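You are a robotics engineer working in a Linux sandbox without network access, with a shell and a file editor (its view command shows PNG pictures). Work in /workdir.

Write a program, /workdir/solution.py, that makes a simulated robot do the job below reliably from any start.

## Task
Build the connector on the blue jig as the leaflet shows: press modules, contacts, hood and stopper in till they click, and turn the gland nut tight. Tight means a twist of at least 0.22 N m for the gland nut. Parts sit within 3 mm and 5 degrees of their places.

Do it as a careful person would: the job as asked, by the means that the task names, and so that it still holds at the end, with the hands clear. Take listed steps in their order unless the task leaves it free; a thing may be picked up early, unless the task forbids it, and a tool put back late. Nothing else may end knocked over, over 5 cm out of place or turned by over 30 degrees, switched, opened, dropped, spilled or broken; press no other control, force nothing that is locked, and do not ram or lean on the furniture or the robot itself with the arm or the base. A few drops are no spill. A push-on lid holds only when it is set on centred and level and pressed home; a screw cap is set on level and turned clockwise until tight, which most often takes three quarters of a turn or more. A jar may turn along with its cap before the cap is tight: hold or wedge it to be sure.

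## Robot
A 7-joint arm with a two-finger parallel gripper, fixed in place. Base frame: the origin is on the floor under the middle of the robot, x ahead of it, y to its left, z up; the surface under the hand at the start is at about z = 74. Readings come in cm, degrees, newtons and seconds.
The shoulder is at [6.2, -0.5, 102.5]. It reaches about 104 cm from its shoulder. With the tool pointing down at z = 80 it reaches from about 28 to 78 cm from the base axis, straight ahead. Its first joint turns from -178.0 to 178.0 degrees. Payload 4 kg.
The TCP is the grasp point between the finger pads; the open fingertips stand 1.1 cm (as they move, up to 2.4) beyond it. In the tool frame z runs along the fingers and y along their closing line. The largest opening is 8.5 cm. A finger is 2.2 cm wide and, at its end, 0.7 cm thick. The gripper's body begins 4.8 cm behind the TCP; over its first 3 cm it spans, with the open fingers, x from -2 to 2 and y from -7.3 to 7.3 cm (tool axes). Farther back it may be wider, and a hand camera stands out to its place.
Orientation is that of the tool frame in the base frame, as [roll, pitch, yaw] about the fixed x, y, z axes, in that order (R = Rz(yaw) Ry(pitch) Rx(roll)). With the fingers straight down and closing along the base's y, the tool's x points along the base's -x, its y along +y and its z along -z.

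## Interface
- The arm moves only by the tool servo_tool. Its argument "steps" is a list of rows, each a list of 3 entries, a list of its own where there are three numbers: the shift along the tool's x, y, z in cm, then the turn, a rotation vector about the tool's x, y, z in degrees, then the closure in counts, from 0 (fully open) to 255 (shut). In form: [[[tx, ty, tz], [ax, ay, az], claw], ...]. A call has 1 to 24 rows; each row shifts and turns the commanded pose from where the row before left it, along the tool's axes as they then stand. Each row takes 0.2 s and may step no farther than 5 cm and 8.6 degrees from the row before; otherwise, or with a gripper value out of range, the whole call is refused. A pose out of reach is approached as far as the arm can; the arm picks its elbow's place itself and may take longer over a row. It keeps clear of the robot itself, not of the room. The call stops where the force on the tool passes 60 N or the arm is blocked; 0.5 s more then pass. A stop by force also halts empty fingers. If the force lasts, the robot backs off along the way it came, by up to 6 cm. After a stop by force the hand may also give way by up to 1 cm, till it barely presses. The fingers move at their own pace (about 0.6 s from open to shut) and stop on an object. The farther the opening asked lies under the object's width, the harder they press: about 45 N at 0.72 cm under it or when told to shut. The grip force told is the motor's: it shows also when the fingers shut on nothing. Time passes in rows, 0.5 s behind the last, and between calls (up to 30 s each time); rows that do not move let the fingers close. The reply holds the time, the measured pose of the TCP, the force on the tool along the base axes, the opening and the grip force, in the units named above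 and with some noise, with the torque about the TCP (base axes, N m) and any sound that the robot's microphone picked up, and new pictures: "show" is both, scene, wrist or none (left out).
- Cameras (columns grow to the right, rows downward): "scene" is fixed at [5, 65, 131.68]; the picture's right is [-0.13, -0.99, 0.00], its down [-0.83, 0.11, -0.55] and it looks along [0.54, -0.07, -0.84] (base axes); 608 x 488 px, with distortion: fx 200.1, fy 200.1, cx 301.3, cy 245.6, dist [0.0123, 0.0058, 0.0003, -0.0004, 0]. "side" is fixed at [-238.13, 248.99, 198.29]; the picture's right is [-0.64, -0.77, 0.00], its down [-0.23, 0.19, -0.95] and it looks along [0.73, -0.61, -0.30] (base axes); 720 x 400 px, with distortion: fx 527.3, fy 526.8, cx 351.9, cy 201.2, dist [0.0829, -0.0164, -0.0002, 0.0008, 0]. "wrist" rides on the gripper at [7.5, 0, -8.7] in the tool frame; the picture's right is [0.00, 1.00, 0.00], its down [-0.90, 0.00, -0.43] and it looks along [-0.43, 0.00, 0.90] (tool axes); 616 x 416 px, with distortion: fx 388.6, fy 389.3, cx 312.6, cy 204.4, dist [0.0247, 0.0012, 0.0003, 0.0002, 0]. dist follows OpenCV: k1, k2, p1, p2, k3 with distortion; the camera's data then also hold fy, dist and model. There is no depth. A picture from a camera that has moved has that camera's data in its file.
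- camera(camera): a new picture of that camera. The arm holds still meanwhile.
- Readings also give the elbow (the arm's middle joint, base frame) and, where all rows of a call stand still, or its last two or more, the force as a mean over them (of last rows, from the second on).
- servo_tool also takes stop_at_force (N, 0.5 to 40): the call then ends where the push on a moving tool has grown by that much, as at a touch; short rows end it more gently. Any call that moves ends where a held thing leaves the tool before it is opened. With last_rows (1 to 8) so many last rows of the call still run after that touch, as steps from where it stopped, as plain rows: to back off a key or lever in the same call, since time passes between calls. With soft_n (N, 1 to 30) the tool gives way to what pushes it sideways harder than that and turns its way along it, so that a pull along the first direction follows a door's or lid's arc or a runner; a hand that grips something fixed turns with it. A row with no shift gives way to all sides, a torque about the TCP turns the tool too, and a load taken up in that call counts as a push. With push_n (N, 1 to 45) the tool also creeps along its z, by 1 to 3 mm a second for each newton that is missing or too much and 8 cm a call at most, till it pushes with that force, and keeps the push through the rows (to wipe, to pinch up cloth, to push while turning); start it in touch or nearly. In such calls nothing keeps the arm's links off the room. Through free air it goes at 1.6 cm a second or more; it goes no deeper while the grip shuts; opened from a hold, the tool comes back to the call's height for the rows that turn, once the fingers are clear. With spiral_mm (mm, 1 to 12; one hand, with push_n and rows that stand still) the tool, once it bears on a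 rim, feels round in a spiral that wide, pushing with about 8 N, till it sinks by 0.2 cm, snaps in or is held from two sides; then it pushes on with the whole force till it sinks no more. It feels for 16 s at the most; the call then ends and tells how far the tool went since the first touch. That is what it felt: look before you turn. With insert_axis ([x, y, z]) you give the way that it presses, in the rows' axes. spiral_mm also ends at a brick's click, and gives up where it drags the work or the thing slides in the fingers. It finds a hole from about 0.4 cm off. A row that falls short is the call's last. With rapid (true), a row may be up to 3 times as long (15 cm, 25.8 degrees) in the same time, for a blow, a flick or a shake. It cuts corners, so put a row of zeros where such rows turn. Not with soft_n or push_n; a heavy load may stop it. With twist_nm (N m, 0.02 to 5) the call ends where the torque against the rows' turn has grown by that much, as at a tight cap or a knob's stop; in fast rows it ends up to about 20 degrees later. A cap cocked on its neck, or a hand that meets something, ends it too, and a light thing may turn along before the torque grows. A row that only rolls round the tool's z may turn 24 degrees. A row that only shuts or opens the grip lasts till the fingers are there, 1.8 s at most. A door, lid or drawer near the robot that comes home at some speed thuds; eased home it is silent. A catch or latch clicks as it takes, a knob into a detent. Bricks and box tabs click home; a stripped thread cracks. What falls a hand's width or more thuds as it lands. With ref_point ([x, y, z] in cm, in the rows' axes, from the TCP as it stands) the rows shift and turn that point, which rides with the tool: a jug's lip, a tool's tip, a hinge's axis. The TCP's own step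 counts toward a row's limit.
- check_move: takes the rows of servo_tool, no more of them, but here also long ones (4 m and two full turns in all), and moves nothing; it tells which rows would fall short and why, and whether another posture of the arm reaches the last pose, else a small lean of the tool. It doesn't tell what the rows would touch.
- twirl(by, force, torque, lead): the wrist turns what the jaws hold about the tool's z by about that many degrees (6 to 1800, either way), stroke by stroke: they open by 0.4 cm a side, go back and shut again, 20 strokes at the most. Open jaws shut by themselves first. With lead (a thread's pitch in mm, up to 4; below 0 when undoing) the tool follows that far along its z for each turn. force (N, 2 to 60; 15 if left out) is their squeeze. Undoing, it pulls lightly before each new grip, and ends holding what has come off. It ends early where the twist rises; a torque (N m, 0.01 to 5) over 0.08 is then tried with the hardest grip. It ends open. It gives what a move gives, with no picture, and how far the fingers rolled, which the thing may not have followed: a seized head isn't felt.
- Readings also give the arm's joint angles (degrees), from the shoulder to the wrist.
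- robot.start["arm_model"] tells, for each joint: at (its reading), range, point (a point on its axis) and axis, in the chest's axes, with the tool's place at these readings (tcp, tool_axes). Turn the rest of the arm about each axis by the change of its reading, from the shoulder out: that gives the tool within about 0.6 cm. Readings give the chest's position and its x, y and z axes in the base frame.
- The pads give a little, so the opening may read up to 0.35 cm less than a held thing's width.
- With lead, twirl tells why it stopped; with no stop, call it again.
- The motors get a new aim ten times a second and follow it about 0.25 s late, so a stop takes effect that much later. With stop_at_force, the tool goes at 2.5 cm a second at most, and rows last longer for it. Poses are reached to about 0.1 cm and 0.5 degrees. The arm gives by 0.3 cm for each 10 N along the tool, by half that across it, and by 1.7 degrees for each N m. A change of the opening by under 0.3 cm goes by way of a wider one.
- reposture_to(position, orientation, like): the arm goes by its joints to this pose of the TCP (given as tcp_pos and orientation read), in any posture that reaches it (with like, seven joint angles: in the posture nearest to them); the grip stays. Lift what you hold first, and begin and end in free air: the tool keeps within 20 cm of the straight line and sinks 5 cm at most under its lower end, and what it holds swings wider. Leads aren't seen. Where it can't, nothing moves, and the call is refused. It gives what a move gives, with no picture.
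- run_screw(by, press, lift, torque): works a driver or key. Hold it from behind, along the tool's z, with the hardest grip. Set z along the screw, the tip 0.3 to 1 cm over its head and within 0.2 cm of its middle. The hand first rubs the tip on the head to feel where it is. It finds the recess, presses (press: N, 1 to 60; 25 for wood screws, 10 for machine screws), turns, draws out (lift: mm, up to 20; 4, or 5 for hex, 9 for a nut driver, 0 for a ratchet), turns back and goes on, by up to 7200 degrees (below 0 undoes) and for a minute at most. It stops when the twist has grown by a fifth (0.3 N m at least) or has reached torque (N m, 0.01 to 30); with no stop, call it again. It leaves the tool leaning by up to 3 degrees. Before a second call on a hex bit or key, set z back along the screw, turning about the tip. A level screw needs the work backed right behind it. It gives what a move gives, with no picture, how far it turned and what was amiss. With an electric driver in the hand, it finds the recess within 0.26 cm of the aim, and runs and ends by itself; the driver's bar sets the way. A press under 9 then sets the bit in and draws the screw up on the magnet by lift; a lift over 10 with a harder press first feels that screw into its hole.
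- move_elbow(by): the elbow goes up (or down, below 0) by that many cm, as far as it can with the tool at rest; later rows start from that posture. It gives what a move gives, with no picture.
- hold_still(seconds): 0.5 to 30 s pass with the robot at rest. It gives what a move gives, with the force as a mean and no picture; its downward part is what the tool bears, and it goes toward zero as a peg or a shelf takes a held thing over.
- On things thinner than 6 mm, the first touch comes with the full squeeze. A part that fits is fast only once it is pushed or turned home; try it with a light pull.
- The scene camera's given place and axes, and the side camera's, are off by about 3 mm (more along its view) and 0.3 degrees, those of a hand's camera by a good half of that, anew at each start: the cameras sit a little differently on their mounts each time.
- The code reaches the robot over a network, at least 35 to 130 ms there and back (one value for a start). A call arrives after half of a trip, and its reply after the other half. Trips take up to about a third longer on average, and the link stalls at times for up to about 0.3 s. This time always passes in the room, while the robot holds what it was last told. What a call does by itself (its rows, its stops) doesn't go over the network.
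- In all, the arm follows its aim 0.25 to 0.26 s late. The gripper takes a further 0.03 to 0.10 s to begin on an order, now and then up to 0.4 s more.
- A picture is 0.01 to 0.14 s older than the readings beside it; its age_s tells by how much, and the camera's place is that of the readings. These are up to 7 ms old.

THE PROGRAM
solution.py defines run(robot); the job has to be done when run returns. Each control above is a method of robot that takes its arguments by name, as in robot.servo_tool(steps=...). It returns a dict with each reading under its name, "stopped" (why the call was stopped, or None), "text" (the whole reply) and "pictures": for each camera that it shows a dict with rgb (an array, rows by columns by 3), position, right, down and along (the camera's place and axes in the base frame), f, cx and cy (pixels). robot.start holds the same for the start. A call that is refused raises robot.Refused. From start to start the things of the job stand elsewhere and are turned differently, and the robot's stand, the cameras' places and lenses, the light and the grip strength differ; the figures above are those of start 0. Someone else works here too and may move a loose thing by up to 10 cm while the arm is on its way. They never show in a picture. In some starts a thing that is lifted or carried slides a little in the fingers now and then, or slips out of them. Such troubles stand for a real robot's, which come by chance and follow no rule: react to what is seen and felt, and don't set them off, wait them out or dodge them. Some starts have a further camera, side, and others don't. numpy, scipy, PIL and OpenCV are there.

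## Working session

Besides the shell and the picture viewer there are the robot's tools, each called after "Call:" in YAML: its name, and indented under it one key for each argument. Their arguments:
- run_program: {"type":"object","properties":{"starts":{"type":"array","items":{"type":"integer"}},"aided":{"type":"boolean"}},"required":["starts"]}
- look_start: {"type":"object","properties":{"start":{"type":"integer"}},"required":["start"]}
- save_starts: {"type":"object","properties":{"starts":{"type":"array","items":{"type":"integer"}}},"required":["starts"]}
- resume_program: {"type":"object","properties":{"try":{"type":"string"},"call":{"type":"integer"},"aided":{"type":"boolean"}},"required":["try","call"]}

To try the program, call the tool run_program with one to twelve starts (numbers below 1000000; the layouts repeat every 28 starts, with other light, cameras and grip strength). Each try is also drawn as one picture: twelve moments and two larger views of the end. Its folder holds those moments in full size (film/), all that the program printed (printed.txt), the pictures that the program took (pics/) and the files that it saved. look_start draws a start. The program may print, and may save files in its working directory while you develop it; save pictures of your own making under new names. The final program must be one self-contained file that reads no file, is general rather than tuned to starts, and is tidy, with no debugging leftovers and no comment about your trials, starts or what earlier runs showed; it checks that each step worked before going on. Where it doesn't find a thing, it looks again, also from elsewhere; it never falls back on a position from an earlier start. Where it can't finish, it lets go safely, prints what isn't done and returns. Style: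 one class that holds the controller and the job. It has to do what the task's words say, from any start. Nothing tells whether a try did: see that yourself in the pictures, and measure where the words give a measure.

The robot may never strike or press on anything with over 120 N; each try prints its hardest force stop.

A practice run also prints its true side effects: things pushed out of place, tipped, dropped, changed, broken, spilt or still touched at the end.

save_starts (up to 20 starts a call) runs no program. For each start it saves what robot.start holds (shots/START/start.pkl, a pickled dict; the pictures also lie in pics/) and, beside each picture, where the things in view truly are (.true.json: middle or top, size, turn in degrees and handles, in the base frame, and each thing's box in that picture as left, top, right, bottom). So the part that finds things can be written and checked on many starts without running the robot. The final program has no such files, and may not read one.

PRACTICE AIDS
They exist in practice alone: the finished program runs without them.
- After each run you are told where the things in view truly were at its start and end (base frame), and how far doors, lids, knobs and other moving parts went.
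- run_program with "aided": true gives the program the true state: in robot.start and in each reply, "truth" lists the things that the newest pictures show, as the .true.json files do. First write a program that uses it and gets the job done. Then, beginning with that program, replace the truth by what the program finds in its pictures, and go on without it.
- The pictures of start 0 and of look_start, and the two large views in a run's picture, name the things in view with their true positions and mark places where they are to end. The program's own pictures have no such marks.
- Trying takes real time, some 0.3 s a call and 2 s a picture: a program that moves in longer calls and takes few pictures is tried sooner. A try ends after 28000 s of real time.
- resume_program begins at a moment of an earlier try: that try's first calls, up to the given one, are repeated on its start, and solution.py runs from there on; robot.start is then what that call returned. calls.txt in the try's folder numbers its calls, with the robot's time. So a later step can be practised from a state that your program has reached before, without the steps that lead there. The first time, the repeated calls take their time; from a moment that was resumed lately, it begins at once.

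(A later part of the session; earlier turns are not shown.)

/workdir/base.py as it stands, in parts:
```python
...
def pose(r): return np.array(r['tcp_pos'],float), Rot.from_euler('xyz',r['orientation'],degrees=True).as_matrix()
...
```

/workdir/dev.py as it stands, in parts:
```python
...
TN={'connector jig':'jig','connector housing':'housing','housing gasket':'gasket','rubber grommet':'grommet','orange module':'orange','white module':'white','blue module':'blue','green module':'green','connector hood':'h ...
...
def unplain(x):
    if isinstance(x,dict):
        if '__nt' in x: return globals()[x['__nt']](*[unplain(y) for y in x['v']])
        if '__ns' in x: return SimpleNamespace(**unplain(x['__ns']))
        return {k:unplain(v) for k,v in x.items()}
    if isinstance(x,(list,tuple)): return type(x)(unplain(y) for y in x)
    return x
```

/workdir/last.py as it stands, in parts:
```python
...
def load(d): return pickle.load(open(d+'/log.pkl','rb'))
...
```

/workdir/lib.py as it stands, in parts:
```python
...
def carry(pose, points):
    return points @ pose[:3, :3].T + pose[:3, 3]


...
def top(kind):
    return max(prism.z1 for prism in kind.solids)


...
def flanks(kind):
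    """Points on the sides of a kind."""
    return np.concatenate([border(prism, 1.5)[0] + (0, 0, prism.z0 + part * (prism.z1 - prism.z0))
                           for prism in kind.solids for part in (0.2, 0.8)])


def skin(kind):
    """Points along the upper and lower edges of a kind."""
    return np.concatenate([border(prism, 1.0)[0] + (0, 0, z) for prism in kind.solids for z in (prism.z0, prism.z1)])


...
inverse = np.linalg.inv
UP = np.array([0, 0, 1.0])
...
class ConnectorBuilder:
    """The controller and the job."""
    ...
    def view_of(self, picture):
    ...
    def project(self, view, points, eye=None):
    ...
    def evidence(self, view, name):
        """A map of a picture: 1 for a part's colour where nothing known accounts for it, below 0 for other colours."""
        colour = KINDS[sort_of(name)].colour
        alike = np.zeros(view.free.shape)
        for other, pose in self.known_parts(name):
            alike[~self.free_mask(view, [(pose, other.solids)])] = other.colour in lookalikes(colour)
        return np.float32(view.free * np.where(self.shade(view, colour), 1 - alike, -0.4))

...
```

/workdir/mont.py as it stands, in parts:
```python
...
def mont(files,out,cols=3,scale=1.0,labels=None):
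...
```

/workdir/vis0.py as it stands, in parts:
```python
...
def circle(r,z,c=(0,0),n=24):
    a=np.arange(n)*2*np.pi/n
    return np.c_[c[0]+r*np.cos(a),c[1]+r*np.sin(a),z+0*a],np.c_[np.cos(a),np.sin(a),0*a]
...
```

```bash
cd /workdir && cat src/p1_see.py
```

```text
    # ---------------------------------------------------------------- pictures

    def snap(self):
        """A picture from the wrist, with what is needed to measure in it."""
        picture = self.robot.camera(camera="wrist")["pictures"]["wrist"]
        return self.view_of(picture)

    def view_of(self, picture):
        view = SimpleNamespace(picture=picture, tool=self.tool, opening=self.reading["grip_width"], shades={},
                               image=cv2.GaussianBlur(picture["rgb"].astype(np.float32), (0, 0), 0.6))
        view.past_fingers = self.free_mask(view, [(view.tool, self.fingers(view.opening, 0.12))])
        view.free = view.past_fingers
        if self.held:
            view.free = view.free & self.free_mask(view, [(view.tool @ self.held.grip, self.held.kind.solids)])
        on_table = self.shade(view, "yellow", 1.0)
        grey = view.image[..., 0]
        view.level = np.median(grey[on_table]) if on_table.mean() > 0.03 else np.percentile(grey[view.free], 75)
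        view.shades = {}
        return view

    @staticmethod
    def fingers(opening, pad=0.0):
        """The fingers and their links as prisms in the tool frame."""
        tip, half = fingertip(opening), opening / 2
        parts = ((1.1, 0, 0.75, 0, 3.8), (0.9, 0.5, 1.35, 0.6, 3.8), (1.4, 0.2, 2.1, 3.2, 4.6),
                 (1.95, 0.1, 3.2, 4.0, 7.5))
        return [box(a + pad, (outer - inner) / 2 + pad, tip - high - pad, tip - low + pad,
                    y=sign * (half + (outer + inner) / 2))
                for sign in (-1, 1) for a, inner, outer, low, high in parts]

    def eye(self, view):
        return view.tool @ self.mount

    def project(self, view, points, eye=None):
        picture = view.picture
        local = carry(inverse(self.eye(view) if eye is None else eye), points)
        depth = np.maximum(local[..., 2], 0.5)
        x, y = np.clip(local[..., 0] / depth, -3, 3), np.clip(local[..., 1] / depth, -3, 3)
        k1, k2, p1, p2 = picture.get("dist", np.zeros(4))[:4]
        r2 = x * x + y * y
        scale = 1 + (k1 + k2 * np.minimum(r2, 1.5)) * np.minimum(r2, 1.5)
        u = x * scale + 2 * p1 * x * y + p2 * (r2 + 2 * x * x)
        v = y * scale + p1 * (r2 + 2 * y * y) + 2 * p2 * x * y
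        return np.stack([picture["f"] * u + picture["cx"], picture.get("fy", picture["f"]) * v + picture["cy"]], -1)

    def free_mask(self, view, bodies):
        """The pixels that these bodies, given as (pose, prisms), leave free."""
        mask = np.ones(view.picture["rgb"].shape[:2], np.uint8)
        for pose, prisms in bodies:
            for prism in prisms:
                pixels = self.project(view, carry(pose, hull(prism)))
                cv2.fillConvexPoly(mask, cv2.convexHull(np.round(pixels).astype(np.int32)), 0)
        return cv2.erode(mask, np.ones((5, 5)), borderValue=0) > 0

    def shade(self, view, colour, level=None):
        """The pixels of a colour."""
        if colour not in view.shades:
            smooth = cv2.GaussianBlur(view.image, (0, 0), 0.6)
            hue, saturation, value = cv2.split(cv2.cvtColor((smooth * self.balance).astype(np.float32),
                                                            cv2.COLOR_RGB2HSV))
            channels = (np.where(hue > 320, hue - 360, hue), saturation, value / (level or view.level))
            ranges = SHADES[colour][:2] if level else SHADES[colour]
            inside = [(channel >= low) & (channel <= high) for channel, (low, high) in zip(channels, ranges)]
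            view.shades[colour] = np.all(inside, axis=0) & view.past_fingers
        return view.shades[colour]

    @staticmethod
    def lookup(image, pixels):
        """The nearest pixels' values; zero outside the picture's margin for masks."""
        columns = np.clip(np.rint(pixels[..., 0]).astype(int), 0, image.shape[1] - 1)
        rows = np.clip(np.rint(pixels[..., 1]).astype(int), 0, image.shape[0] - 1)
        return image[rows, columns]

    # ---------------------------------------------------------------- fitting

    def bodies(self, without=()):
        return [(thing.pose, thing.kind.solids) for name, thing in self.things.items() if name not in without]

    @staticmethod
    def gap(bodies, points, reach=6.0):
        """The distance of each point from the nearest body, up to reach."""
        least = np.full(points.shape[:-1], reach)
        flat = points.reshape(-1, 3)
        for pose, prisms in bodies:
            local = carry(inverse(pose), flat)
            low, high = local.min(0) - reach, local.max(0) + reach
            for p in prisms:
                if (p.x + p.a > low[0] and p.x - p.a < high[0] and p.y + p.b > low[1] and p.y - p.b < high[1]
                        and p.z1 > low[2] and p.z0 < high[2]):
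                    least = np.minimum(least, distance(p, local).reshape(least.shape))
        return least

    def in_sight(self, view, points, bodies, mask):
        rays = unit(self.eye(view)[:3, 3] - points)
        steps = np.r_[0.12, np.arange(0.3, 4, 0.3), np.arange(4, 10, 0.6), 11, 13, 16, 20]
        steps = steps[steps < np.linalg.norm(self.eye(view)[:3, 3] - points, axis=1).min()]
        hidden = self.gap(bodies, points[:, None] + steps[:, None] * rays[:, None], 0.1).min(1) < -0.04
        return ~hidden & self.lookup(mask, self.project(view, points))

    def contour(self, view, kind, pose):
        """What of a thing's outlines faces the camera: points, tangents, outward normals, dark side."""
        eye = carry(inverse(pose), self.eye(view)[:3, 3])
        rows = []
        for prism, side, dark, bevel in kind.outlines:
            rim, normals = border(prism, 0.5)
            normals = normals * side
            near = np.sum((eye - rim) * normals, 1) > 0
            for end, z, rounding in ((1, prism.z1, bevel), (-1, prism.z0, 0)):
                points = rim - rounding * normals + (z - rounding) * UP
                tangents = np.cross(UP, normals)
                outward = unit(np.cross(tangents, eye - points))
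                outward *= np.sign(np.sum(outward * (normals + end * UP), 1))[:, None]
                edge = np.c_[points + rounding * outward, tangents, outward, np.full(len(rim), dark * side)]
                rows.append(edge[near != (end * (eye[2] - z) > 0)])
            toward = (eye - (prism.x, prism.y, 0)) * (1, 1, 0)
            if side > 0 and prism.z1 - prism.z0 > 1 and near.any():
                for sign in (-1, 1):
                    edge = np.zeros(3)
                    for _ in range(3):
                        normal = sign * unit(np.cross(UP, toward - edge))
                        edge = np.sign(normal) * (prism.a - prism.r, prism.b - prism.r, 0) + prism.r * normal
                    for z in np.arange(prism.z0 + 0.3, prism.z1 - 0.2 - bevel, 0.4):
                        rows.append(np.r_[edge + (prism.x, prism.y, z), UP, normal, dark][None])
        rows = np.concatenate(rows)
        return carry(pose, rows[:, :3]), rows[:, 3:6] @ pose[:3, :3].T, rows[:, 6:9] @ pose[:3, :3].T, rows[:, 9]

    def edges(self, view, parts, others, span, mask):
        """Seeks the edges of parts, given as (kind, pose), within span pixels of where they are expected."""
        points, tangents, outward, dark = map(np.concatenate, zip(*(self.contour(view, *part) for part in parts)))
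        bodies = others + [(pose, kind.solids) for kind, pose in parts]
        seen = (self.in_sight(view, points + 0.06 * outward, bodies, mask)
                & self.in_sight(view, points - 0.1 * outward, others, mask))
        share = seen.mean()
        if not seen.any():
            return None
        points, tangents, outward, dark = points[seen], tangents[seen], outward[seen], dark[seen]
        pixels = self.project(view, points)
        along = unit(self.project(view, points + 0.01 * tangents) - pixels)
        across = along[:, ::-1] * (1, -1)
        across *= np.sign(np.sum(across * (self.project(view, points + 0.01 * outward) - pixels), 1))[:, None]
        offsets = np.arange(-span - 1, span + 1.01, 0.25)
        profile = 0
        for slide in (-1, 0, 1):
            at = ((pixels + slide * along)[:, None] + offsets[:, None] * across[:, None]).astype(np.float32)
            profile = profile + cv2.remap(view.image, at[..., 0], at[..., 1], cv2.INTER_LINEAR,
                                          borderMode=cv2.BORDER_REPLICATE) / 3
        change = (profile[:, 6:] - profile[:, :-6]) * 180 / view.level
        offsets = offsets[3:-3]
        strength = np.where(dark[:, None] == 0, np.linalg.norm(change, axis=2), dark[:, None] * change.sum(2) / 1.73)
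        left, middle, right = strength[:, :-2], strength[:, 1:-1], strength[:, 2:]
        peaks = np.where((middle >= left) & (middle >= right) & (middle > 5), middle, 0)
        best = np.argmax(np.sqrt(peaks) * np.exp(-0.5 * (offsets[1:-1] / span) ** 2), 1)
        pick = np.arange(len(best)), best
        bend = np.minimum(left[pick] - 2 * middle[pick] + right[pick], -1e-6)
        offset = offsets[1:-1][best] + 0.25 * np.clip((left[pick] - right[pick]) / (2 * bend), -1, 1)
        return SimpleNamespace(view=view, points=points, across=across, found=pixels + offset[:, None] * across,
                               weight=np.minimum(peaks[pick] / 20, 1), offset=offset, share=share)

    def fit(self, views, parts, spread, others, spans=(8, 5, 3, 2), tolerance=0.08, in_hand=False, mount_spread=None,
            frame=None):
        """Moves parts, given as (kind, pose), as one body onto the edges in the views.

        spread: how far the body may be off in each of the six directions of frame (by default the first
        part's pose). With mount_spread, the camera's place on the hand is corrected too.
        Returns the motion, the share of the visible outline that matches, and its count of points and its share.
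        """
        frame = parts[0][1] if frame is None else frame
        spread = np.r_[spread, np.zeros(6) if mount_spread is None else mount_spread]
        free = np.nonzero(spread)[0]
        state, mount = np.zeros(12), self.mount
        slack = {id(view): max(1.0, tolerance * self.scale(view, frame)) for view in views}

        def motion(values):
            return frame @ nudge(values[:6]) @ inverse(frame)

        def misses(values, back):
            return np.concatenate([np.sum(e.across * (self.project(
                e.view, carry(motion(values) @ back, e.points), e.view.tool @ mount @ nudge(values[6:])) - e.found), 1)
                for e in found])

        for span in (*spans, None):
            moved = [(kind, motion(state) @ pose) for kind, pose in parts]
            found = [self.edges(view, moved, others, span or round(slack[id(view)]) + 1.5,
                                view.past_fingers if in_hand else view.free) for view in views]
            found = [e for e in found if e]
            if not found:
                return SimpleNamespace(motion=np.eye(4), match=0.0, count=0, share=0.0, change=state[:6])
            weight = np.concatenate([e.weight for e in found])
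            back = inverse(motion(state))
            for _ in range(4 if span and len(free) else 0):
                miss = misses(state, back)
                slopes = np.stack([misses(state + 0.01 * np.eye(12)[i], back) - miss for i in free], 1) * 100
                trust = weight / (1 + (miss / max(0.5, span / 4)) ** 2)
                prior = 1 / spread[free] ** 2
                state[free] -= np.linalg.solve(slopes.T @ (trust[:, None] * slopes) + np.diag(prior),
                                               slopes.T @ (trust * miss) + prior * state[free])
            self.mount = mount @ nudge(state[6:])
        close = np.concatenate([np.abs(e.offset) < slack[id(e.view)] for e in found])
        return SimpleNamespace(motion=motion(state), match=np.mean(close * np.minimum(2 * weight, 1)), count=len(close),
                               share=max(e.share for e in found), change=state[:6])

    def scale(self, view, pose):
        """Pixels per cm at a pose."""
        return view.picture["f"] / apart(self.eye(view), pose)

    def colour_share(self, views, kind, pose, others):
        """The share of a thing's visible spots that have its colour."""
        spots = carry(pose, kind.spots if is_upright(pose) or kind.colour == "paper" else flanks(kind))
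        hits = [self.lookup(self.shade(view, kind.colour), self.project(view, spots))
                [self.in_sight(view, spots, others + [(pose, kind.solids)], view.free)] for view in views]
        hits = np.concatenate(hits)
        return min(hits.mean() / (GOLD_SHARE if kind.colour == "gold" else 1), 1) if len(hits) else 0.0

    # ---------------------------------------------------------------- finding

    def flattened(self, views, masks, kind, points):
        """Maps over a level grid of points: in how many views each is in sight, has the kind's colour,
        and lies on an edge, the last for four directions."""
        maps = np.zeros((6, *points.shape[:2]), np.float32)
        for view, mask in zip(views, masks):
            pixels = self.project(view, points).astype(np.float32)
            seen = cv2.remap(np.uint8(mask), pixels, None, cv2.INTER_NEAREST)
            if seen.any():
                flat = cv2.remap(view.image, pixels, None, cv2.INTER_LINEAR) / np.float32(0.25 * view.level)
                maps[0] += seen
                maps[1] += seen * cv2.remap(np.uint8(self.shade(view, kind.colour)), pixels, None, cv2.INTER_NEAREST)
                for k, way in enumerate(np.array([(1, 0), (1, 1), (0, 1), (-1, 1)])):
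                    change = np.roll(flat, way, (0, 1)) - np.roll(flat, -way, (0, 1))
                    maps[2 + k] += seen * np.minimum(np.sqrt(np.einsum("ijk,ijk->ij", change, change)), 1)
        return maps

    def guesses(self, views, masks, kind, turns, low, high, count):
        """The best few poses for a kind, by its colour and top outlines, between two corners on the table."""
        rims = [(*border(o.prism, 1.5), o.prism.z1) for o in kind.outlines[:5]
                if o.prism.z1 >= kind.spots[0, 2] - 1.5]
        rim = np.concatenate([points + (0, 0, z) for points, _, z in rims])
        normals = np.concatenate([normals for _, normals, _ in rims])
        margin = int(np.linalg.norm(np.r_[rim, kind.spots][:, :2], axis=1).max() / kind.step) + 2
        rows, columns = np.maximum((high - low)[:2] // kind.step, 1).astype(int)
        cells = np.mgrid[-margin:rows + margin, -margin:columns + margin, 0:1][..., 0].transpose(1, 2, 0)
        layers = {}

        def share(points, channels):
            hits, tries = np.zeros((2, rows, columns), np.float32)
            for (i, j), z, channel in zip(np.rint(points[:, :2] / kind.step).astype(int) + margin,
                                          points[:, 2].round(1), channels):
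                if z not in layers:
                    sheet = carry(self.table, low + cells * kind.step + z * UP)
                    layers[z] = self.flattened(views, masks, kind, sheet)
                tries += layers[z][0, i:i + rows, j:j + columns]
                hits += layers[z][channel, i:i + rows, j:j + columns]
            return hits / np.maximum(tries + 0.15 * len(points), 0.8 * len(points))

        score, which = np.zeros((rows, columns), np.float32), np.zeros((rows, columns), int)
        for index, pose in enumerate(turns):
            ways = np.rint(heading(pose[:3, :3] @ normals.T) / 45).astype(int) % 4
            new = share(carry(pose, kind.spots), [1] * len(kind.spots)) * share(carry(pose, rim), 2 + ways)
            which[new > score] = index
            score = np.maximum(score, new)
        best = []
        while len(best) < count and score.max() > 0.08:
            i, j = np.unravel_index(score.argmax(), score.shape)
            best.append((score[i, j], self.table @ shift(*low + np.array([i, j, 0]) * kind.step) @ turns[which[i, j]]))
            score[max(i - 5, 0):i + 6, max(j - 5, 0):j + 6] = 0
        return best

    def floor(self, name, points, reach=0.0):
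        """The height over the table of the highest stand within reach of each point."""
        heights = np.zeros(points.shape[:-1])
        for stand in {"block", "rest", "jig"} & set(self.things) - {name}:
            local = carry(inverse(self.things[stand].pose), points) * (1, 1, 0) + UP
            for prism in self.things[stand].kind.solids:
                heights = np.maximum(heights, prism.z1 * (distance(prism._replace(z0=0, z1=2), local) < reach))
        return heights

    def known_parts(self, name):
        """All that is known but this thing, with the assembly part by part, as (kind, pose), the lowest first."""
        parts = [(other, thing.pose) for other, thing in self.things.items() if other != name]
        parts += [(other, self.things["jig"].pose @ shift(*seat)) for other, seat in self.fitted if name != "jig"]
        return sorted(((KINDS[sort_of(other)], pose) for other, pose in parts), key=lambda part: part[1][2, 3])

    def candidates(self, views, name, low, high, fallen):
        """Rough poses for a thing that rests level between two corners on the table, with their scores."""
        kind = self.kinds[sort_of(name)]
        rivals = [(pose, other.solids) for other, pose in self.known_parts(name)
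                  if other.colour in lookalikes(kind.colour) or kind.colour == "wood"]
        masks = [view.free & self.free_mask(view, rivals) for view in views]
        lies = [(np.eye(4), kind, kind.levels)]
        if fallen:
            area = carry(self.table, grid(*(np.arange(a, b, 1.0) for a, b in zip(low, high)), 0))
            levels, counts = np.unique(self.floor(name, area), return_counts=True)
            levels = {0, *levels[counts > 14]}
            lies = [(np.eye(4), kind, levels | set(kind.levels)), (*toppled(kind), levels)][:1 + (name != "gasket")]
        found = []
        for lie, look, levels in lies:
            step = np.degrees(1.5 * kind.step / np.linalg.norm(look.spots[:, :2], axis=1).max())
            turns = [turn(z=yaw) for yaw in np.arange(0, look.period or 1, step)]
            if name == "leaflet":
                turns = [turn(z=yaw) @ turn(x=SHEET_SLOPE) for yaw in range(-120, -59, 2)]
            for level in levels:
                for rough, pose in self.guesses(views, masks, look, turns, np.r_[low, level], np.r_[high, level], 3):
                    stands = abs(self.floor(name, pose[:3, 3], 3.5 * is_big(kind)) - level) < 0.8
                    found.append((rough * (1.0 if stands else 0.7), pose @ lie))
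        return sorted(found, key=lambda guess: -guess[0])[:8 if fallen else 4]

    def evidence(self, view, name):
        """A map of a picture: 1 for a part's colour where nothing known accounts for it, below 0 for other colours."""
        colour = KINDS[sort_of(name)].colour
        alike = np.zeros(view.free.shape)
        for other, pose in self.known_parts(name):
            alike[~self.free_mask(view, [(pose, other.solids)])] = other.colour in lookalikes(colour)
        return np.float32(view.free * np.where(self.shade(view, colour), 1 - alike, -0.4))

    def tumbled(self, views, name, low, high):
        """Rough poses for a small part that may lie any way on anything, by its silhouettes, with their scores."""
        kind, maps = KINDS[sort_of(name)], [self.evidence(view, name) for view in views]
        spans = [np.arange(a, b, 0.4) for a, b in zip((*low, 0.4), (*high, top(self.kinds["jig"]) + 7))]
        points = carry(self.table, np.stack(np.meshgrid(*spans), -1).reshape(-1, 3))
        middle, size = shift(*points.mean(0)), max(prism.a for prism in kind.solids)
        density = sum(self.lookup(cv2.GaussianBlur(shown, (0, 0), 0.5 * size * self.scale(view, middle)) * view.free,
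                                  self.project(view, points)) for view, shown in zip(views, maps))
        points, density = points[density > 0.25], density[density > 0.25]
        if not len(points):
            return []
        density[self.gap(self.room + self.bodies([name]), points) > 0.7 * top(kind)] = 0
        density[self.gap(self.room + self.bodies([name, "jig"]), points) < -0.3] = 0
        found = []
        for _ in range(4):
            if density.max() > 0:
                point = points[density.argmax()]
                found += self.silhouettes(views, maps, kind, point)
                density[np.linalg.norm(points - point, axis=1) < top(kind)] = 0
        return sorted(found, key=lambda guess: -guess[0])[:8]

    def silhouettes(self, views, maps, kind, point):
        """The few poses of a kind near a point whose silhouettes best cover the evidence, with their scores."""
        line = np.linspace(-0.4, 0.4, 13) * top(kind)
        places = point + np.concatenate([grid(line, line, z) for z in line])
        poses, hulls = attitudes(kind), [hull(prism) for prism in kind.solids]
        scores = np.zeros((len(poses), len(places)))
        for view, shown in zip(views, maps):
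            middle, scale = self.project(view, point), self.scale(view, shift(*point))
            if self.lookup(view.free, middle):
                half = int(0.5 * scale * top(kind)) + 2
                patch = cv2.getRectSubPix(shown, (8 * half, 8 * half), tuple(middle))
                patch = cv2.resize(patch, None, fx=0.5, fy=0.5, interpolation=cv2.INTER_AREA) / scale ** 2
                pixels = (self.project(view, places) - middle) / 2 + half
                for score, pose in zip(scores, poses):
                    shape = np.zeros((2 * half, 2 * half), np.float32)
                    for points in hulls:
                        drawn = (self.project(view, point + carry(pose, points)) - middle) / 2 + half - 0.5
                        cv2.fillConvexPoly(shape, cv2.convexHull(np.int32(16 * drawn)), 1, shift=4)
                    score += self.lookup(cv2.matchTemplate(np.float32(patch), shape, cv2.TM_CCORR), pixels)
        best = []
        for k in np.argsort(-scores.max(1)):
            pose = shift(*places[scores[k].argmax()]) @ poses[k]
            likeness = [np.abs(np.diag(pose[:3, :3].T @ other[:3, :3]))[0 if kind.period else 2:] for _, other in best]
            if len(best) < 4 and scores[k].max() > 0 and all(cosines.min() < 0.9 for cosines in likeness):
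                best.append((scores[k].max(), pose))
        return best

    def find(self, views, name, around=None, radius=120.0, fallen=False):
        """Seeks a thing in views, all over the table or round a point, and notes it down if it is there."""
        kind, others = self.kinds[sort_of(name)], self.bodies([name])
        middle = np.zeros(2) if around is None else carry(inverse(self.table), around)[:2]
        bounds = np.maximum(middle - radius, -self.table_size / 2), np.minimum(middle + radius, self.table_size / 2)
        guesses = self.candidates(views, name, *bounds, fallen and is_big(kind))
        if fallen and not is_big(kind):
            guesses = self.tumbled(views, name, *bounds) + [(0, pose) for _, pose in guesses[:2]]
        best = None
        for rough, pose in guesses:
            if best and rough < 0.6 * guesses[0][0] and best.score > (0.75 if fallen else 0.5):
                break
            near = self.showing(views, kind, pose)
            pose, match = (self.refine_fallen if fallen else self.refine)(near, name, pose, others)
            score = match * self.colour_share(near, kind, pose, others) if near else 0
            merit = score if fallen else score ** 2 * rough
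            if score > 0.4 and (not best or merit > best.merit):
                best = SimpleNamespace(kind=kind, pose=pose, score=score, merit=merit)
        if best:
            along = self.things[name].pose[:3, 0] if name in self.things else -self.table[:3, 1]
            if kind.period == 180 and best.pose[:3, 0] @ along < 0:
                best.pose = best.pose @ turn(z=180)
            self.things[name] = best
        return bool(best)

    def showing(self, views, kind, pose):
        """The views that take in a good part of a thing."""
        spots = carry(pose, kind.spots)
        return [view for view in views if self.lookup(view.free, self.project(view, spots)).mean() > 0.3]

    def refine(self, views, name, pose, others):
        """Fits a thing that stands level; housing and hood may also lean on something."""
        kind = self.kinds[sort_of(name)]
        spread = (1, 1, 0, 0, 0, 10 if kind.period or not is_upright(pose) else 0)
        spans, tolerance = ((8, 5, 3, 2), 0.1) if kind.step < 0.5 else ((13, 8, 5, 4), 0.5 * kind.step)
        result = self.fit(views, [(kind, pose)], spread, others, spans, tolerance, frame=shift(*pose[:3, 3]))
        if name in ("housing", "hood") and len(views) > 1:
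            leaning = self.fit(views, [(kind, pose)], (1, 1, 1, 8, 8, 10), others, (13, 10, 8, 6, 4, 3, 2), tolerance)
            if leaning.match > result.match + 0.04 and np.linalg.norm(leaning.change[3:5]) > 1.5:
                result = leaning
        return result.motion @ pose, result.match

    def laid_flat(self, kind, pose, others):
        """A pose tipped onto the part's nearest face, and moved up or down onto what is close under it."""
        up, middle = pose[2, :3], carry(pose, UP * top(kind) / 2)
        face = up * (np.abs(up) == np.abs(up).max()) if kind.period or abs(up[2]) > 0.7 else up * (1, 1, 0)
        axis = np.cross(pose[:3, :3] @ unit(face), UP)
        pose = shift(*middle) @ turn(*unit(axis) * np.degrees(np.arcsin(np.linalg.norm(axis)))) @ shift(*-middle) @ pose
        rises = np.arange(-1.2, 1.2, 0.04)
        clear = self.gap(self.room + others, carry(pose, skin(kind)) + rises[:, None, None] * UP).min(1) > 0
        return shift(z=rises[clear.argmax()]) @ pose if clear.argmax() else pose

    def refine_fallen(self, views, name, pose, others):
        """Fits a part that may lie flat or lean on something, either end up. It has to rest on something."""
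        kind = self.kinds[sort_of(name)]
        to_middle, points = shift(z=top(kind) / 2), np.r_[skin(kind), flanks(kind)]

        def settle(start, spread=(1, 1, 1, 15, 15, 15), spans=(13, 10, 8, 5, 3, 2)):
            result = self.fit(views, [(kind, start)], spread, others, spans, 0.1, frame=start @ to_middle)
            result.pose = result.motion @ start
            return result

        def likelihood(fitted):
            floats = self.gap(self.room + others, carry(fitted, points)).min() > 0.4
            inner = carry(fitted, points[points[:, 2] > (0.7 * top(kind) if fitted[2, 2] > 0.98 else -1)])
            hollow = ["jig"] * (not is_big(kind) and len(self.fitted) > 0)
            sunk = min(self.gap(self.bodies([name, *hollow]), inner).min(),
                       self.gap(self.room, carry(fitted, points)).min()) < -0.4
            return 0.55 if floats or sunk else 1.0

        fits = [self.refine(views, name, pose if is_big(kind) else self.laid_flat(kind, pose, others), others)]
        across, middle = unit(np.cross(UP, pose[:3, 2]) + 0.01 * pose[:3, 0]), (pose @ to_middle)[:3, 3]
        for tilt in (0, 25, -25)[:(len(views) > 1) * (3 if is_big(kind) else 1)]:
            start = shift(*middle) @ turn(*tilt * across) @ shift(*-middle) @ pose
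            start[2, 3] += carry(pose, points)[:, 2].min() - carry(start, points)[:, 2].min()
            result = settle(start)
            fits.append((result.pose, result.match - 0.06))
        pose, match = max(fits, key=lambda fit: fit[1] * likelihood(fit[0]))
        if name in ("gasket", "grommet"):  # they have no upper end
            pose = pose @ shift(z=top(kind)) @ turn(x=180) if pose[2, 2] < 0 else pose
        elif len(views) > 1:
            head = kind.solids[0]
            flips = (top(kind), head.z0 + head.z1)[:1 + (name == "stopper")]
            ends = [settle(start, (0.2, 0.2, 0.2, 1, 1, 1), (4, 3, 2))
                    for start in (pose, *(pose @ shift(z=z) @ turn(x=180) for z in flips))]
            best = max(ends, key=lambda end: end.count * (end.match * likelihood(end.pose) - 0.35))
            if best is not ends[0]:
                pose, match = best.pose, best.match - 0.04
        return pose, match * likelihood(pose)
```

```bash
cd /workdir && cat rp.py; cat t73.py; cat tr.sh; cat dev_np.py; cat dev_n.py; cat show.py; ls runs | tail -40 | tr '\n' ' '
```

```text
"""offline replay of the pictures of a final run"""
import json,glob,pickle,os,sys,time
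from lib import *
np.set_printoptions(legacy="1.25",suppress=True,precision=2)
class R:
    class Refused(Exception): pass
class Replay(ConnectorBuilder):
    def __init__(s,run):
        n=int(run.split('start')[1]); r=R(); p=f'shots/{n}/start.pkl'
        r.start=pickle.load(open(p if os.path.exists(p) else f'shots/{n%28}/start.pkl','rb'))
        s.D=f'runs/{run}/pics/'; s.ids=sorted(int(os.path.basename(f)[:-10]) for f in glob.glob(s.D+'*_wrist.png'))[1:]; s.k=0
        super().__init__(r)
    def view(s,n,opening=8.53):
        j=json.load(open(s.D+f'{n:03d}_wrist.json')); j['rgb']=cv2.imread(s.D+f'{n:03d}_wrist.png')[...,::-1].copy()
        E=shift(*j['position']); E[:3,:3]=np.array([j['right'],j['down'],j['along']]).T
        s.tool=E@inverse(CAMERA); s.reading={**s.reading,'grip_width':opening}
        return s.view_of(j)
    def snap(s):
        s.k+=1; return s.view(s.ids[s.k-1])
    def send(s,poses,**o): s.tool=poses[-1]
    def travel(s,goal): s.tool=goal
    def overlook(s,a): return s.snap()
    def stock(s):
        f='tmp/stock_'+s.D.split('/')[1]+'.pkl'; keys=('mount','balance','table_z','table','table_size')
        if os.path.exists(f):
            d,th=pickle.load(open(f,'rb')); s.__dict__.update(d); s.things={n:SimpleNamespace(kind=KINDS[n],pose=p,score=1) for n,p in th.items()}; s.note_room()
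        else:
            s.take_stock(); pickle.dump(({k:getattr(s,k) for k in keys},{n:t.pose for n,t in s.things.items()}),open(f,'wb'))
    def draw(s,v,names,col=(0,0,255)):
        im=v.picture['rgb'][...,::-1].copy()
        for n in names:
            t=s.things[n]
            for p in s.project(v,np.r_[skin(t.kind),flanks(t.kind)]@t.pose[:3,:3].T+t.pose[:3,3]): cv2.circle(im,tuple(np.int32(p)),1,col,-1)
        return im
def desc(pose,kind): return f"c {carry(pose,UP*top(kind)/2)} z {pose[:3,2]} x {pose[:3,0]}"
from rp import *
s=Replay('044_start126'); s.stock()
for n in ('housing','gasket',*COLOURS): s.things.pop(n,None)
s.fitted=[(n,se) for n,se in s.steps(COLOURS)[:14]]; s.note_assembly()
s.astray.add('hood')
V=[s.view(n) for n in (343,346,348)]
s.find(V,'hood',np.array([62.6,-30.9,76.6]),4,True); s.note_room(); s.astray.clear()
print('table',s.table[:3,3],s.table_size,'hood in table',carry(inverse(s.table),s.middle('hood')))
part=s.things['hood'].pose
for k in range(7):
    t=time.time(); g=s.plan('hood',(0,0,4.5)); s.misses.append(g); goal=part@g.approach
    own=s.clearance([shift(*f*g.way)@goal for f in (0,1,2,3)],g.opening,set(s.things)-{'hood'})
    print(g.hold[:2],'yaw',g.yaw,'lean',g.lean,'slant %.0f cost %.1f own %.2f'%(g.slant,g.cost,own),g.tight,goal[:3,3],goal[:3,2],'%.0fs'%(time.time()-t))
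for n in (350,368,387,407,425,444,463):
    s.view(n); print(n,s.tool[:3,3],s.tool[:3,2])
#!/bin/bash
# tr.sh run_start pattern [n]
grep -v '^  #' runs/$1/trace.txt | grep -v ' pic ' | sed -n "/$2/,\$p" | cut -c1-${4:-165} | head -${3:-40}
SEED=1; CAP=2600
DROPS=lambda r:{int(k):1+(k==14) for k in [0,1,*r.choice(range(2,6),2,False),*r.choice(range(6,14),3,False),14,15,16,17]}
class Nat(Dev):
    def view_of(s,picture):
        v=super().view_of(picture); l=s.log[-1]; l['pic']={**l['pic'],'rgb':None}; return v
    def state(s): return {k:v for k,v in super().state().items() if k not in('rng',)}
    def bring(s,seat):
        k=len(s.fitted)
        if s.drops.get(k,0)>0: s.drops[k]-=1; s.arm_drop=True
        return super().bring(seat)
    def send(s,poses,**o):
        if getattr(s,'arm_drop',False) and s.held:
            s.arm_drop=False; k=int(s.rng.integers(0,min(len(poses)-1,20))); rows=[]; last=s.tool
            s.open_to(min(8.5,s.held.hold.width+1.5),move=False)
            for i,p in enumerate(poses[:k+3]):
                st=inverse(last)@p; last=p; rows.append([st[:3,3].round(4).tolist(),turn_of(st).round(4).tolist(),255 if i<k else s.claw])
            s.note(f' INJECT {s.held.name} row {k}/{len(poses)} at {(poses[k]@s.held.grip)[:3,3].round(1)} T {carry(inverse(s.table),(poses[k]@s.held.grip)[:3,3]).round(1)}')
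            s.take(s.robot.servo_tool(steps=rows)); s.held.lost=True; s.injected=True
            raise Trouble('injected')
        return super().send(poses,**o)
    def press(s,name,*a):
        r=super().press(name,*a)
        if name in('hood','stopper') and abs(r)<0.4 and s.skipped: s.clicked=True
        return r
    def keep_trying(s,action,*arguments):
        attempt=lost=0
        while attempt<8 and lost<2 and s.reading['time']<CAP:
            attempt+=1; s.injected=False
            try: return action(*arguments)
            except (Trouble,s.robot.Refused) as t:
                if s.injected: attempt=1
                else: print('T',len(s.fitted),str(t)[:44])
                lost+='not to be found' in str(t) or 'no way to hold' in str(t)
                s.back_off(put_down=attempt%2==0)
        s.note(' FAILED'); print('FAILED',arguments[:1])
        if arguments and arguments[0] in('contact','grommet') and not s.held and s.reading['time']<CAP:
            for n in [n for n in s.astray if sort_of(n)==arguments[0]]: s.astray.discard(n); s.things.pop(n,None)
            s.fitted.append(arguments); s.skipped=True; return
        raise Defeat('failed')
def run(robot):
    d=Nat(robot); d.rng=r=np.random.default_rng(SEED+int(abs(sum(robot.start['joint angles'])*10))); d.skipped=False
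    d.drops=DROPS(r)
    try: d.build(); d.check('end')
    except Exception: traceback.print_exc(limit=-3)
    finally: d.save()
import sys,glob,pickle,cv2,os,types
import numpy as np
exec(open('/workdir/lib.py').read()); exec(open('/workdir/dev.py').read())
from mont import mont
def load(d):
    d=d if '/' in d else sorted(glob.glob('runs/'+d+'*'))[-1]
    return pickle.load(open(d+'/log.pkl','rb'))['log']
def old(b):
    if not hasattr(b,'astray'): b.astray=set(); b.fitted=[]; b.turns=0
    b.misses=[]; b.kinds={**KINDS,'jig':b.kinds['jig']}
    for n,t in b.things.items():
        if n!='jig': t.kind=KINDS[sort_of(n)]
    if b.held and not hasattr(b.held,'askew'): b.held.askew=abs(getattr(b.held,'lean',0))>40; b.held.lost=False; b.held.lean=getattr(b.held,'lean',0)
    if b.held and not hasattr(b.held,"awkward"): b.held.awkward=b.held.tight=False
def at(L,i,after=False):
    """builder in the state of picture i (after: things as at the next picture)"""
    b=ConnectorBuilder.__new__(ConnectorBuilder); b.__dict__.update(unplain(pickle.loads(L[i]['state']))); b.reading=L[i]['reading']; old(b); b.tool=L[i]['tool']
    return b,b.view_of(L[i]['pic'])
def draw(b,view,S=1,things=None):
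    im=cv2.resize(view.picture['rgb'][...,::-1],None,fx=S,fy=S,interpolation=cv2.INTER_CUBIC)
    T=[(t.kind,t.pose,view.free) for t in b.things.values()] if things is None else things
    if b.held and things is None: T.append((b.held.kind,view.tool@b.held.grip,view.past_fingers))
    for k,p,m in T:
        P=b.contour(view,k,p); ok=b.in_sight(view,P[0]+.06*P[2],[(q,x.solids) for x,q,_ in T],m)
        for q in b.project(view,P[0][ok]): cv2.circle(im,(int(round((q[0]+.5)*S-.5)),int(round((q[1]+.5)*S-.5))),1,(255,0,255),-1)
    return im
if __name__=='__main__':
    L=load(sys.argv[1]); f=sys.argv[2:]; raw='raw' in f
    sel=[i for i,l in enumerate(L) if any((x.isdigit() and int(x)==i) or (not x.isdigit() and x in l['tag']) for x in f)]
    n=len(sel); cols=1 if n==1 else 2 if n<=4 else 3; S=2.4 if n==1 else 1.5 if n<=4 else 1
    mont([draw(*at(L,i),S,[] if raw else None) for i in sel],'tmp/a.png',cols,1,[f"{i} {L[i]['tag']}" for i in sel])
042_start18 042_start5 042_start6 042_start7 043_start108 043_start109 043_start110 043_start111 043_start112 043_start113 043_start114 043_start115 043_start116 043_start117 043_start118 043_start127 044_start119 044_start120 044_start121 044_start122 044_start123 044_start124 044_start125 044_start126 044_start128 044_start129 044_start130 044_start131 046_start0 046_start1 046_start10 046_start12 046_start14 046_start16 046_start19 046_start21 046_start25 046_start3 046_start5 046_start8 
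```

```bash
cd /workdir && cat dev.py | head -90; for n in 3 16; do echo == $n; cat runs/046_start$n/printed.txt | cut -c1-150 | head -30; done
```

```text
import pickle,time,os,traceback
np.set_printoptions(legacy="1.25",suppress=True)
TN={'connector jig':'jig','connector housing':'housing','housing gasket':'gasket','rubber grommet':'grommet','orange module':'orange','white module':'white','blue module':'blue','green module':'green','connector hood':'hood','gland nut':'nut','gland stopper':'stopper','connector leaflet':'leaflet','connector parts block':'block','connector shell rest':'rest','power contact':'contact'}
class Wrap:
    def __init__(s,robot,d): s.r=robot; s.n=0; s.start=robot.start; s.Refused=robot.Refused; s.d=d; s.truth=[]
    def __getattr__(s,k):
        f=getattr(s.r,k)
        def g(**a):
            s.n+=1; r=f(**a)
            if 'truth' in r and r['truth']: s.truth=r['truth']
            if k!='camera':
                o={x:(np.round(y,2).tolist() if x=='insert_axis' else y) for x,y in a.items() if x not in('steps','like','position','orientation')}
                s.d.note(f"  #{s.n} {k[:5]} {len(a.get('steps',[]))} {o or ''} p{r['tcp_pos']} f{r['force']} tq{r['wrist_torque'][2]} w{r['grip_width']} j3 {r['joint angles'][2]} j7 {r['joint angles'][6]} {(r['stopped'] or '').replace('the force on the tool changed by as much as was asked','TOUCH').split('; the commanded')[0]} {r.get('heard') or ''} {r.get('the tool went since the first touch','')}")
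            return r
        return g
class Dev(ConnectorBuilder):
    def __init__(s,robot,ck=None):
        s.log=[]; s.out=open('trace.txt','w'); s.tag=''; w=Wrap(robot,s)
        if ck:
            s.__dict__.update(ck['state']); s.robot=w; w.n=ck['n']; s.take(robot.start)
        else: super().__init__(w)
    def note(s,t): s.out.write(t+'\n'); s.out.flush()
    def state(s): return {k:v for k,v in s.__dict__.items() if k not in('robot','log','out','reading','check_hold')}
    def check(s,label):
        s.note(f'== CK {label} call {s.robot.n} t={s.reading["time"]} cpu={time.process_time():.0f}')
    def view_of(s,picture):
        import sys
        f=sys._getframe(2); tag=s.tag+' '+f.f_code.co_name+'<'+f.f_back.f_code.co_name
        s.log.append(dict(pic=picture,tool=s.tool,reading={k:v for k,v in s.reading.items() if k not in('pictures','truth')},tag=tag,state=pickle.dumps(plain(s.state())),truth=s.robot.truth))
        s.note(f' pic {len(s.log)-1} {tag}')
        return super().view_of(picture)
    def err(s,name,pose,kind):
        c=carry(pose,np.array([0,0,top(KINDS[sort_of(name)])/2])); T=[t for t in s.robot.truth if TN.get(t['name'])==sort_of(name)]
        if not T or name=='leaflet': return str(c.round(2))
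        t=min(T,key=lambda t:np.linalg.norm(c-t['centre'])); return f"{c.round(2)} err {(c-t['centre']).round(2)} yaw {wrap(heading(pose[:3,0])-t['yaw'],kind.period or 1e-9):.1f} tilt {np.degrees(np.arccos(min(1,pose[2,2]))):.1f}/{t['tilt']}"
    def fit(s,*a,**k):
        r=super().fit(*a,**k); s.last=f'm{r.match:.2f} s{r.share:.2f} {r.change.round(2)}'; return r
    def find(s,views,name,*a,**k):
        r=super().find(views,name,*a,**k); t=s.things.get(name)
        s.note(f" find {name} {r} "+(f"{t.score:.2f} {s.err(name,t.pose,t.kind)}" if r else '')); return r
    def track(s,name,*a,**k):
        r=super().track(name,*a,**k); t=s.things[name]; s.note(f" track {name} {r} {s.last} {s.err(name,t.pose,t.kind)}"); return r
    def check_hold(s,*a,**k):
        v=super().check_hold(*a,**k); h=s.held; d=inverse(h.taken)@h.grip; s.note(f" hold {s.last} moved {(h.grip-h.taken)[:3,3].round(2)} {turn_of(h.grip@inverse(h.taken))[1]:.1f} {s.err(h.name,s.tool@h.grip,h.kind)}"); return v
    def plan(s,*a,**k):
        t=time.process_time(); p=super().plan(*a,**k); s.note(f" plan {p.name} {p.hold[:2]} yaw {p.yaw} lean {p.lean} roll {p.roll} tight {p.tight:d} slant {np.degrees(np.arccos(-(s.things[p.name].pose@p.approach)[2,2]-1e-9)):.0f} cost {p.cost:.2f} cpu {time.process_time()-t:.0f}"); return p
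    def put_down(s):
        n=s.held.name; super().put_down(); t=s.things[n]; s.note(f" put down {n} {s.err(n,t.pose,t.kind)}")
    def calibrate(s):
        super().calibrate(); s.note(f" calib {s.last} mount {s.mount[:3,3].round(2)} {turn_of(inverse(CAMERA)@s.mount).round(2)} z {s.table_z:.2f} {s.err('jig',s.things['jig'].pose,KINDS['jig'])}")
    def insert(s,*a,**k):
        n=s.held.name; super().insert(*a,**k); s.note(f" inserted left {s.things[n].pose[2,3]-s.table_z-a[0][2]:.2f} clicked {s.clicked}")
    def lies_on(s,name,*a):
        r=super().lies_on(name,*a); t=s.things[name]; s.note(f" lies_on {r} {s.last} {s.err(name,t.pose,t.kind)}"); return r
    def back_off(s,put_down):
        import sys; s.note(f" TROUBLE {sys.exc_info()[1]}"); super().back_off(put_down)
    def do_step(s,sort,seat):
        s.tag=sort; s.check(sort); super().do_step(sort,seat)
    def press(s,*a,**k):
        r=super().press(*a,**k); s.note(f' pressed left {r:.2f} clicked {s.clicked}'); return r
    def save(s): pickle.dump(dict(log=s.log,truth=[],start={k:v for k,v in s.robot.start.items() if k!='pictures'}),open('log.pkl','wb'))
def plain(x):
    if isinstance(x,tuple) and hasattr(x,'_fields'): return {'__nt':type(x).__name__,'v':[plain(y) for y in x]}
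    if isinstance(x,SimpleNamespace): return {'__ns':plain(vars(x))}
    if isinstance(x,dict): return {k:plain(v) for k,v in x.items()}
    if isinstance(x,(list,tuple)): return type(x)(plain(y) for y in x)
    return x
def unplain(x):
    if isinstance(x,dict):
        if '__nt' in x: return globals()[x['__nt']](*[unplain(y) for y in x['v']])
        if '__ns' in x: return SimpleNamespace(**unplain(x['__ns']))
        return {k:unplain(v) for k,v in x.items()}
    if isinstance(x,(list,tuple)): return type(x)(unplain(y) for y in x)
    return x
== 3
T 0 stopped on the way: stopped in row 2: the he
T 3 the white is not to be found
T 3 the white is not to be found
FAILED ('white',)
Giving up: failed. Not fitted: white, blue, green, contact, contact, contact, contact, contact, contact, contact, contact, hood, grommet, nut, stopper
== 16
T 3 the white is not to be found
T 3 the white is not to be found
FAILED ('white',)
Giving up: failed. Not fitted: white, blue, green, contact, contact, contact, contact, contact, contact, contact, contact, hood, grommet, nut, stopper
```

```bash
cd /workdir && for n in 3 16; do echo == $n; grep -v '^  #' runs/046_start$n/trace.txt | sed -n '/INJECT white/,$p' | cut -c1-140 | head -24; done; ls runs/046_start3/pics | head -4; ls runs/046_start3/pics | wc -l
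```

```text
== 3
 INJECT white row 15/23 at [45.2 39.3 92.7] T [-5.7  5.3 18.7]
 TROUBLE injected
== CK white call 172 t=393.9 cpu=60
 pic 44 white snap<look_at
 track jig True m0.73 s0.59 [-0.    0.04  0.    0.    0.   -0.02] [44.76 32.45 75.37] err [-0.04 -0.05 -0.03] yaw 0.2 tilt 0.0/0
 track jig True m0.73 s0.59 [-0. -0.  0.  0.  0. -0.] [44.76 32.45 75.37] err [-0.04 -0.05 -0.03] yaw 0.2 tilt 0.0/0
 lies_on False m0.32 s0.77 [ 0.04 -0.06  0.18  0.15  0.27  0.06] [44.67 33.73 81.47] err [-7.33 -8.77  4.97] yaw 37.9 tilt 0.2/83
 pic 45 white snap<look_at
 pic 46 white snap<look_at
 pic 47 white snap<look_at
 find white False 
 pic 48 white snap<overlook
 pic 49 white snap<overlook
 pic 50 white snap<overlook
 pic 51 white snap<overlook
 find white False 
 pic 52 white snap<look_at
 find white False 
 pic 53 white snap<look_at
 find white False 
 pic 54 white snap<look_at
 find white False 
 pic 55 white snap<look_at
 find white False 
== 16
 INJECT white row 10/27 at [26.4 49.3 87.1] T [ 3.7 21.  13.1]
 TROUBLE injected
== CK white call 150 t=345.5 cpu=63
 pic 39 white snap<look_at
 pic 40 white snap<look_at
 pic 41 white snap<look_at
 find white True 0.54 [23.02 39.76 76.16] err [-0.18 -0.24  0.76] yaw -39.8 tilt 93.8/90
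 pic 42 white snap<look_at
 pic 43 white snap<look_at
 pic 44 white snap<look_at
 find white True 0.78 [23.19 39.93 75.38] err [-0.01 -0.07 -0.02] yaw -11.3 tilt 89.8/90
 plan white (3.64, 2.4) yaw 0 lean -108 roll 0 tight 0 slant 18 cost 26.72 cpu 0
 pic 45 white snap<hover
 track white True m0.98 s0.66 [ 0.04 -0.03  0.    0.    0.   -0.54] [23.22 39.89 75.38] err [ 0.02 -0.11 -0.02] yaw -11.8 tilt 89.8/90
 pic 46 white snap<check_hold
 hold m1.00 s0.37 [-0.02 -0.02  0.19  0.   -3.02  0.  ] moved [-0.02 -0.02  0.37] -3.0 [12.9  38.38 78.68] err [-0.1   0.08 -0.12] yaw -1.5 
 put down white [12.97 38.4  75.44] err [-0.13  0.1   0.04] yaw -2.1 tilt 87.1/90
 pic 47 white snap<look_at
 pic 48 white snap<look_at
 pic 49 white snap<look_at
 find white False 
 pic 50 white snap<overlook
 pic 51 white snap<overlook
 pic 52 white snap<overlook
000_scene.json
000_scene.png
000_side.json
000_side.png
152
```

```bash
cd /workdir && cat > g46.py <<'E'
"""replay of a gym log: states from log.pkl, pixels from pics/"""
import sys,glob,pickle,cv2,os,time
import numpy as np
exec(open('/workdir/lib.py').read()); exec(open('/workdir/dev.py').read())
np.set_printoptions(legacy="1.25",suppress=True,precision=2)
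from mont import mont
class Gym:
    def __init__(s,run):
        s.L=pickle.load(open(f'runs/{run}/log.pkl','rb'))['log']
        s.F=sorted(glob.glob(f'runs/{run}/pics/*_wrist.png'),key=lambda f:int(os.path.basename(f)[:-10]))[1:]
        assert len(s.F)==len(s.L),(len(s.F),len(s.L))
    def at(s,i):
        b=ConnectorBuilder.__new__(ConnectorBuilder); b.__dict__.update(unplain(pickle.loads(s.L[i]['state']))); b.reading=s.L[i]['reading']; b.tool=s.L[i]['tool']; b.misses=[]
        return b
    def view(s,b,i):
        l=s.L[i]; b.tool=l['tool']; b.reading=l['reading']
        return b.view_of({**l['pic'],'rgb':cv2.imread(s.F[i])[...,::-1].copy()})
    def truth(s,i,name): return [t for t in s.L[i]['truth'] if TN.get(t['name'])==name]
def draw(b,v,names=(),col=(0,0,255)):
    im=v.picture['rgb'][...,::-1].copy()
    for n in names:
        t=b.things[n]
        for p in b.project(v,carry(t.pose,np.r_[skin(t.kind),flanks(t.kind)])): cv2.circle(im,tuple(np.int32(p)),1,col,-1)
    return im
def desc(pose,kind): return f"c {carry(pose,UP*top(kind)/2)} z {pose[:3,2]} x {pose[:3,0]}"
E
cat mont.py | head -20
cat > t75.py <<'E'
from g46 import *
ims=[]
for run,ids in (('046_start16',(47,48,49)),('046_start3',(45,46,47))):
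    g=Gym(run); b=g.at(ids[0]); V=[g.view(b,i) for i in ids]
    print(b.table[:3,3],b.table_size,[(t['centre'],carry(inverse(b.table),np.array(t['centre']))) for t in g.truth(ids[1],'white')])
    ims+=[draw(b,v) for v in V]+[cv2.cvtColor(np.uint8((b.evidence(v,'white')+0.4)*180),cv2.COLOR_GRAY2BGR) for v in V]
mont(ims,'tmp/a.png',3,0.6)
E
export OMP_NUM_THREADS=1 OPENBLAS_NUM_THREADS=1; cat src/p[0-3]*.py > lib.py; python t75.py
```

```text
import sys,cv2,numpy as np
def mont(files,out,cols=3,scale=1.0,labels=None):
    ims=[cv2.imread(f) if isinstance(f,str) else f for f in files]
    h=max(i.shape[0] for i in ims); w=max(i.shape[1] for i in ims)
    rows=(len(ims)+cols-1)//cols
    M=np.zeros((rows*h,cols*w,3),np.uint8)
    for k,i in enumerate(ims):
        i=i.copy()
        if labels: cv2.putText(i,str(labels[k]),(5,20),0,0.7,(0,0,255),2)
        M[k//cols*h:k//cols*h+i.shape[0],k%cols*w:k%cols*w+i.shape[1]]=i
    if scale!=1: M=cv2.resize(M,None,fx=scale,fy=scale,interpolation=cv2.INTER_AREA if scale<1 else cv2.INTER_CUBIC)
    cv2.imwrite(out,M)
if __name__=='__main__':
    mont(sys.argv[4:],sys.argv[1],int(sys.argv[2]),float(sys.argv[3]),[f.split('/')[-1][:12] for f in sys.argv[4:]])
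[38.65 31.87 73.96] [ 45.25 100.06] [([13.1, 38.3, 75.4], array([-13.52,  22.61,   1.44]))]
[52.99 39.51 73.97] [ 45.25 100.41] [([52.0, 42.5, 76.5], array([1.41, 2.81, 2.53]))]
```

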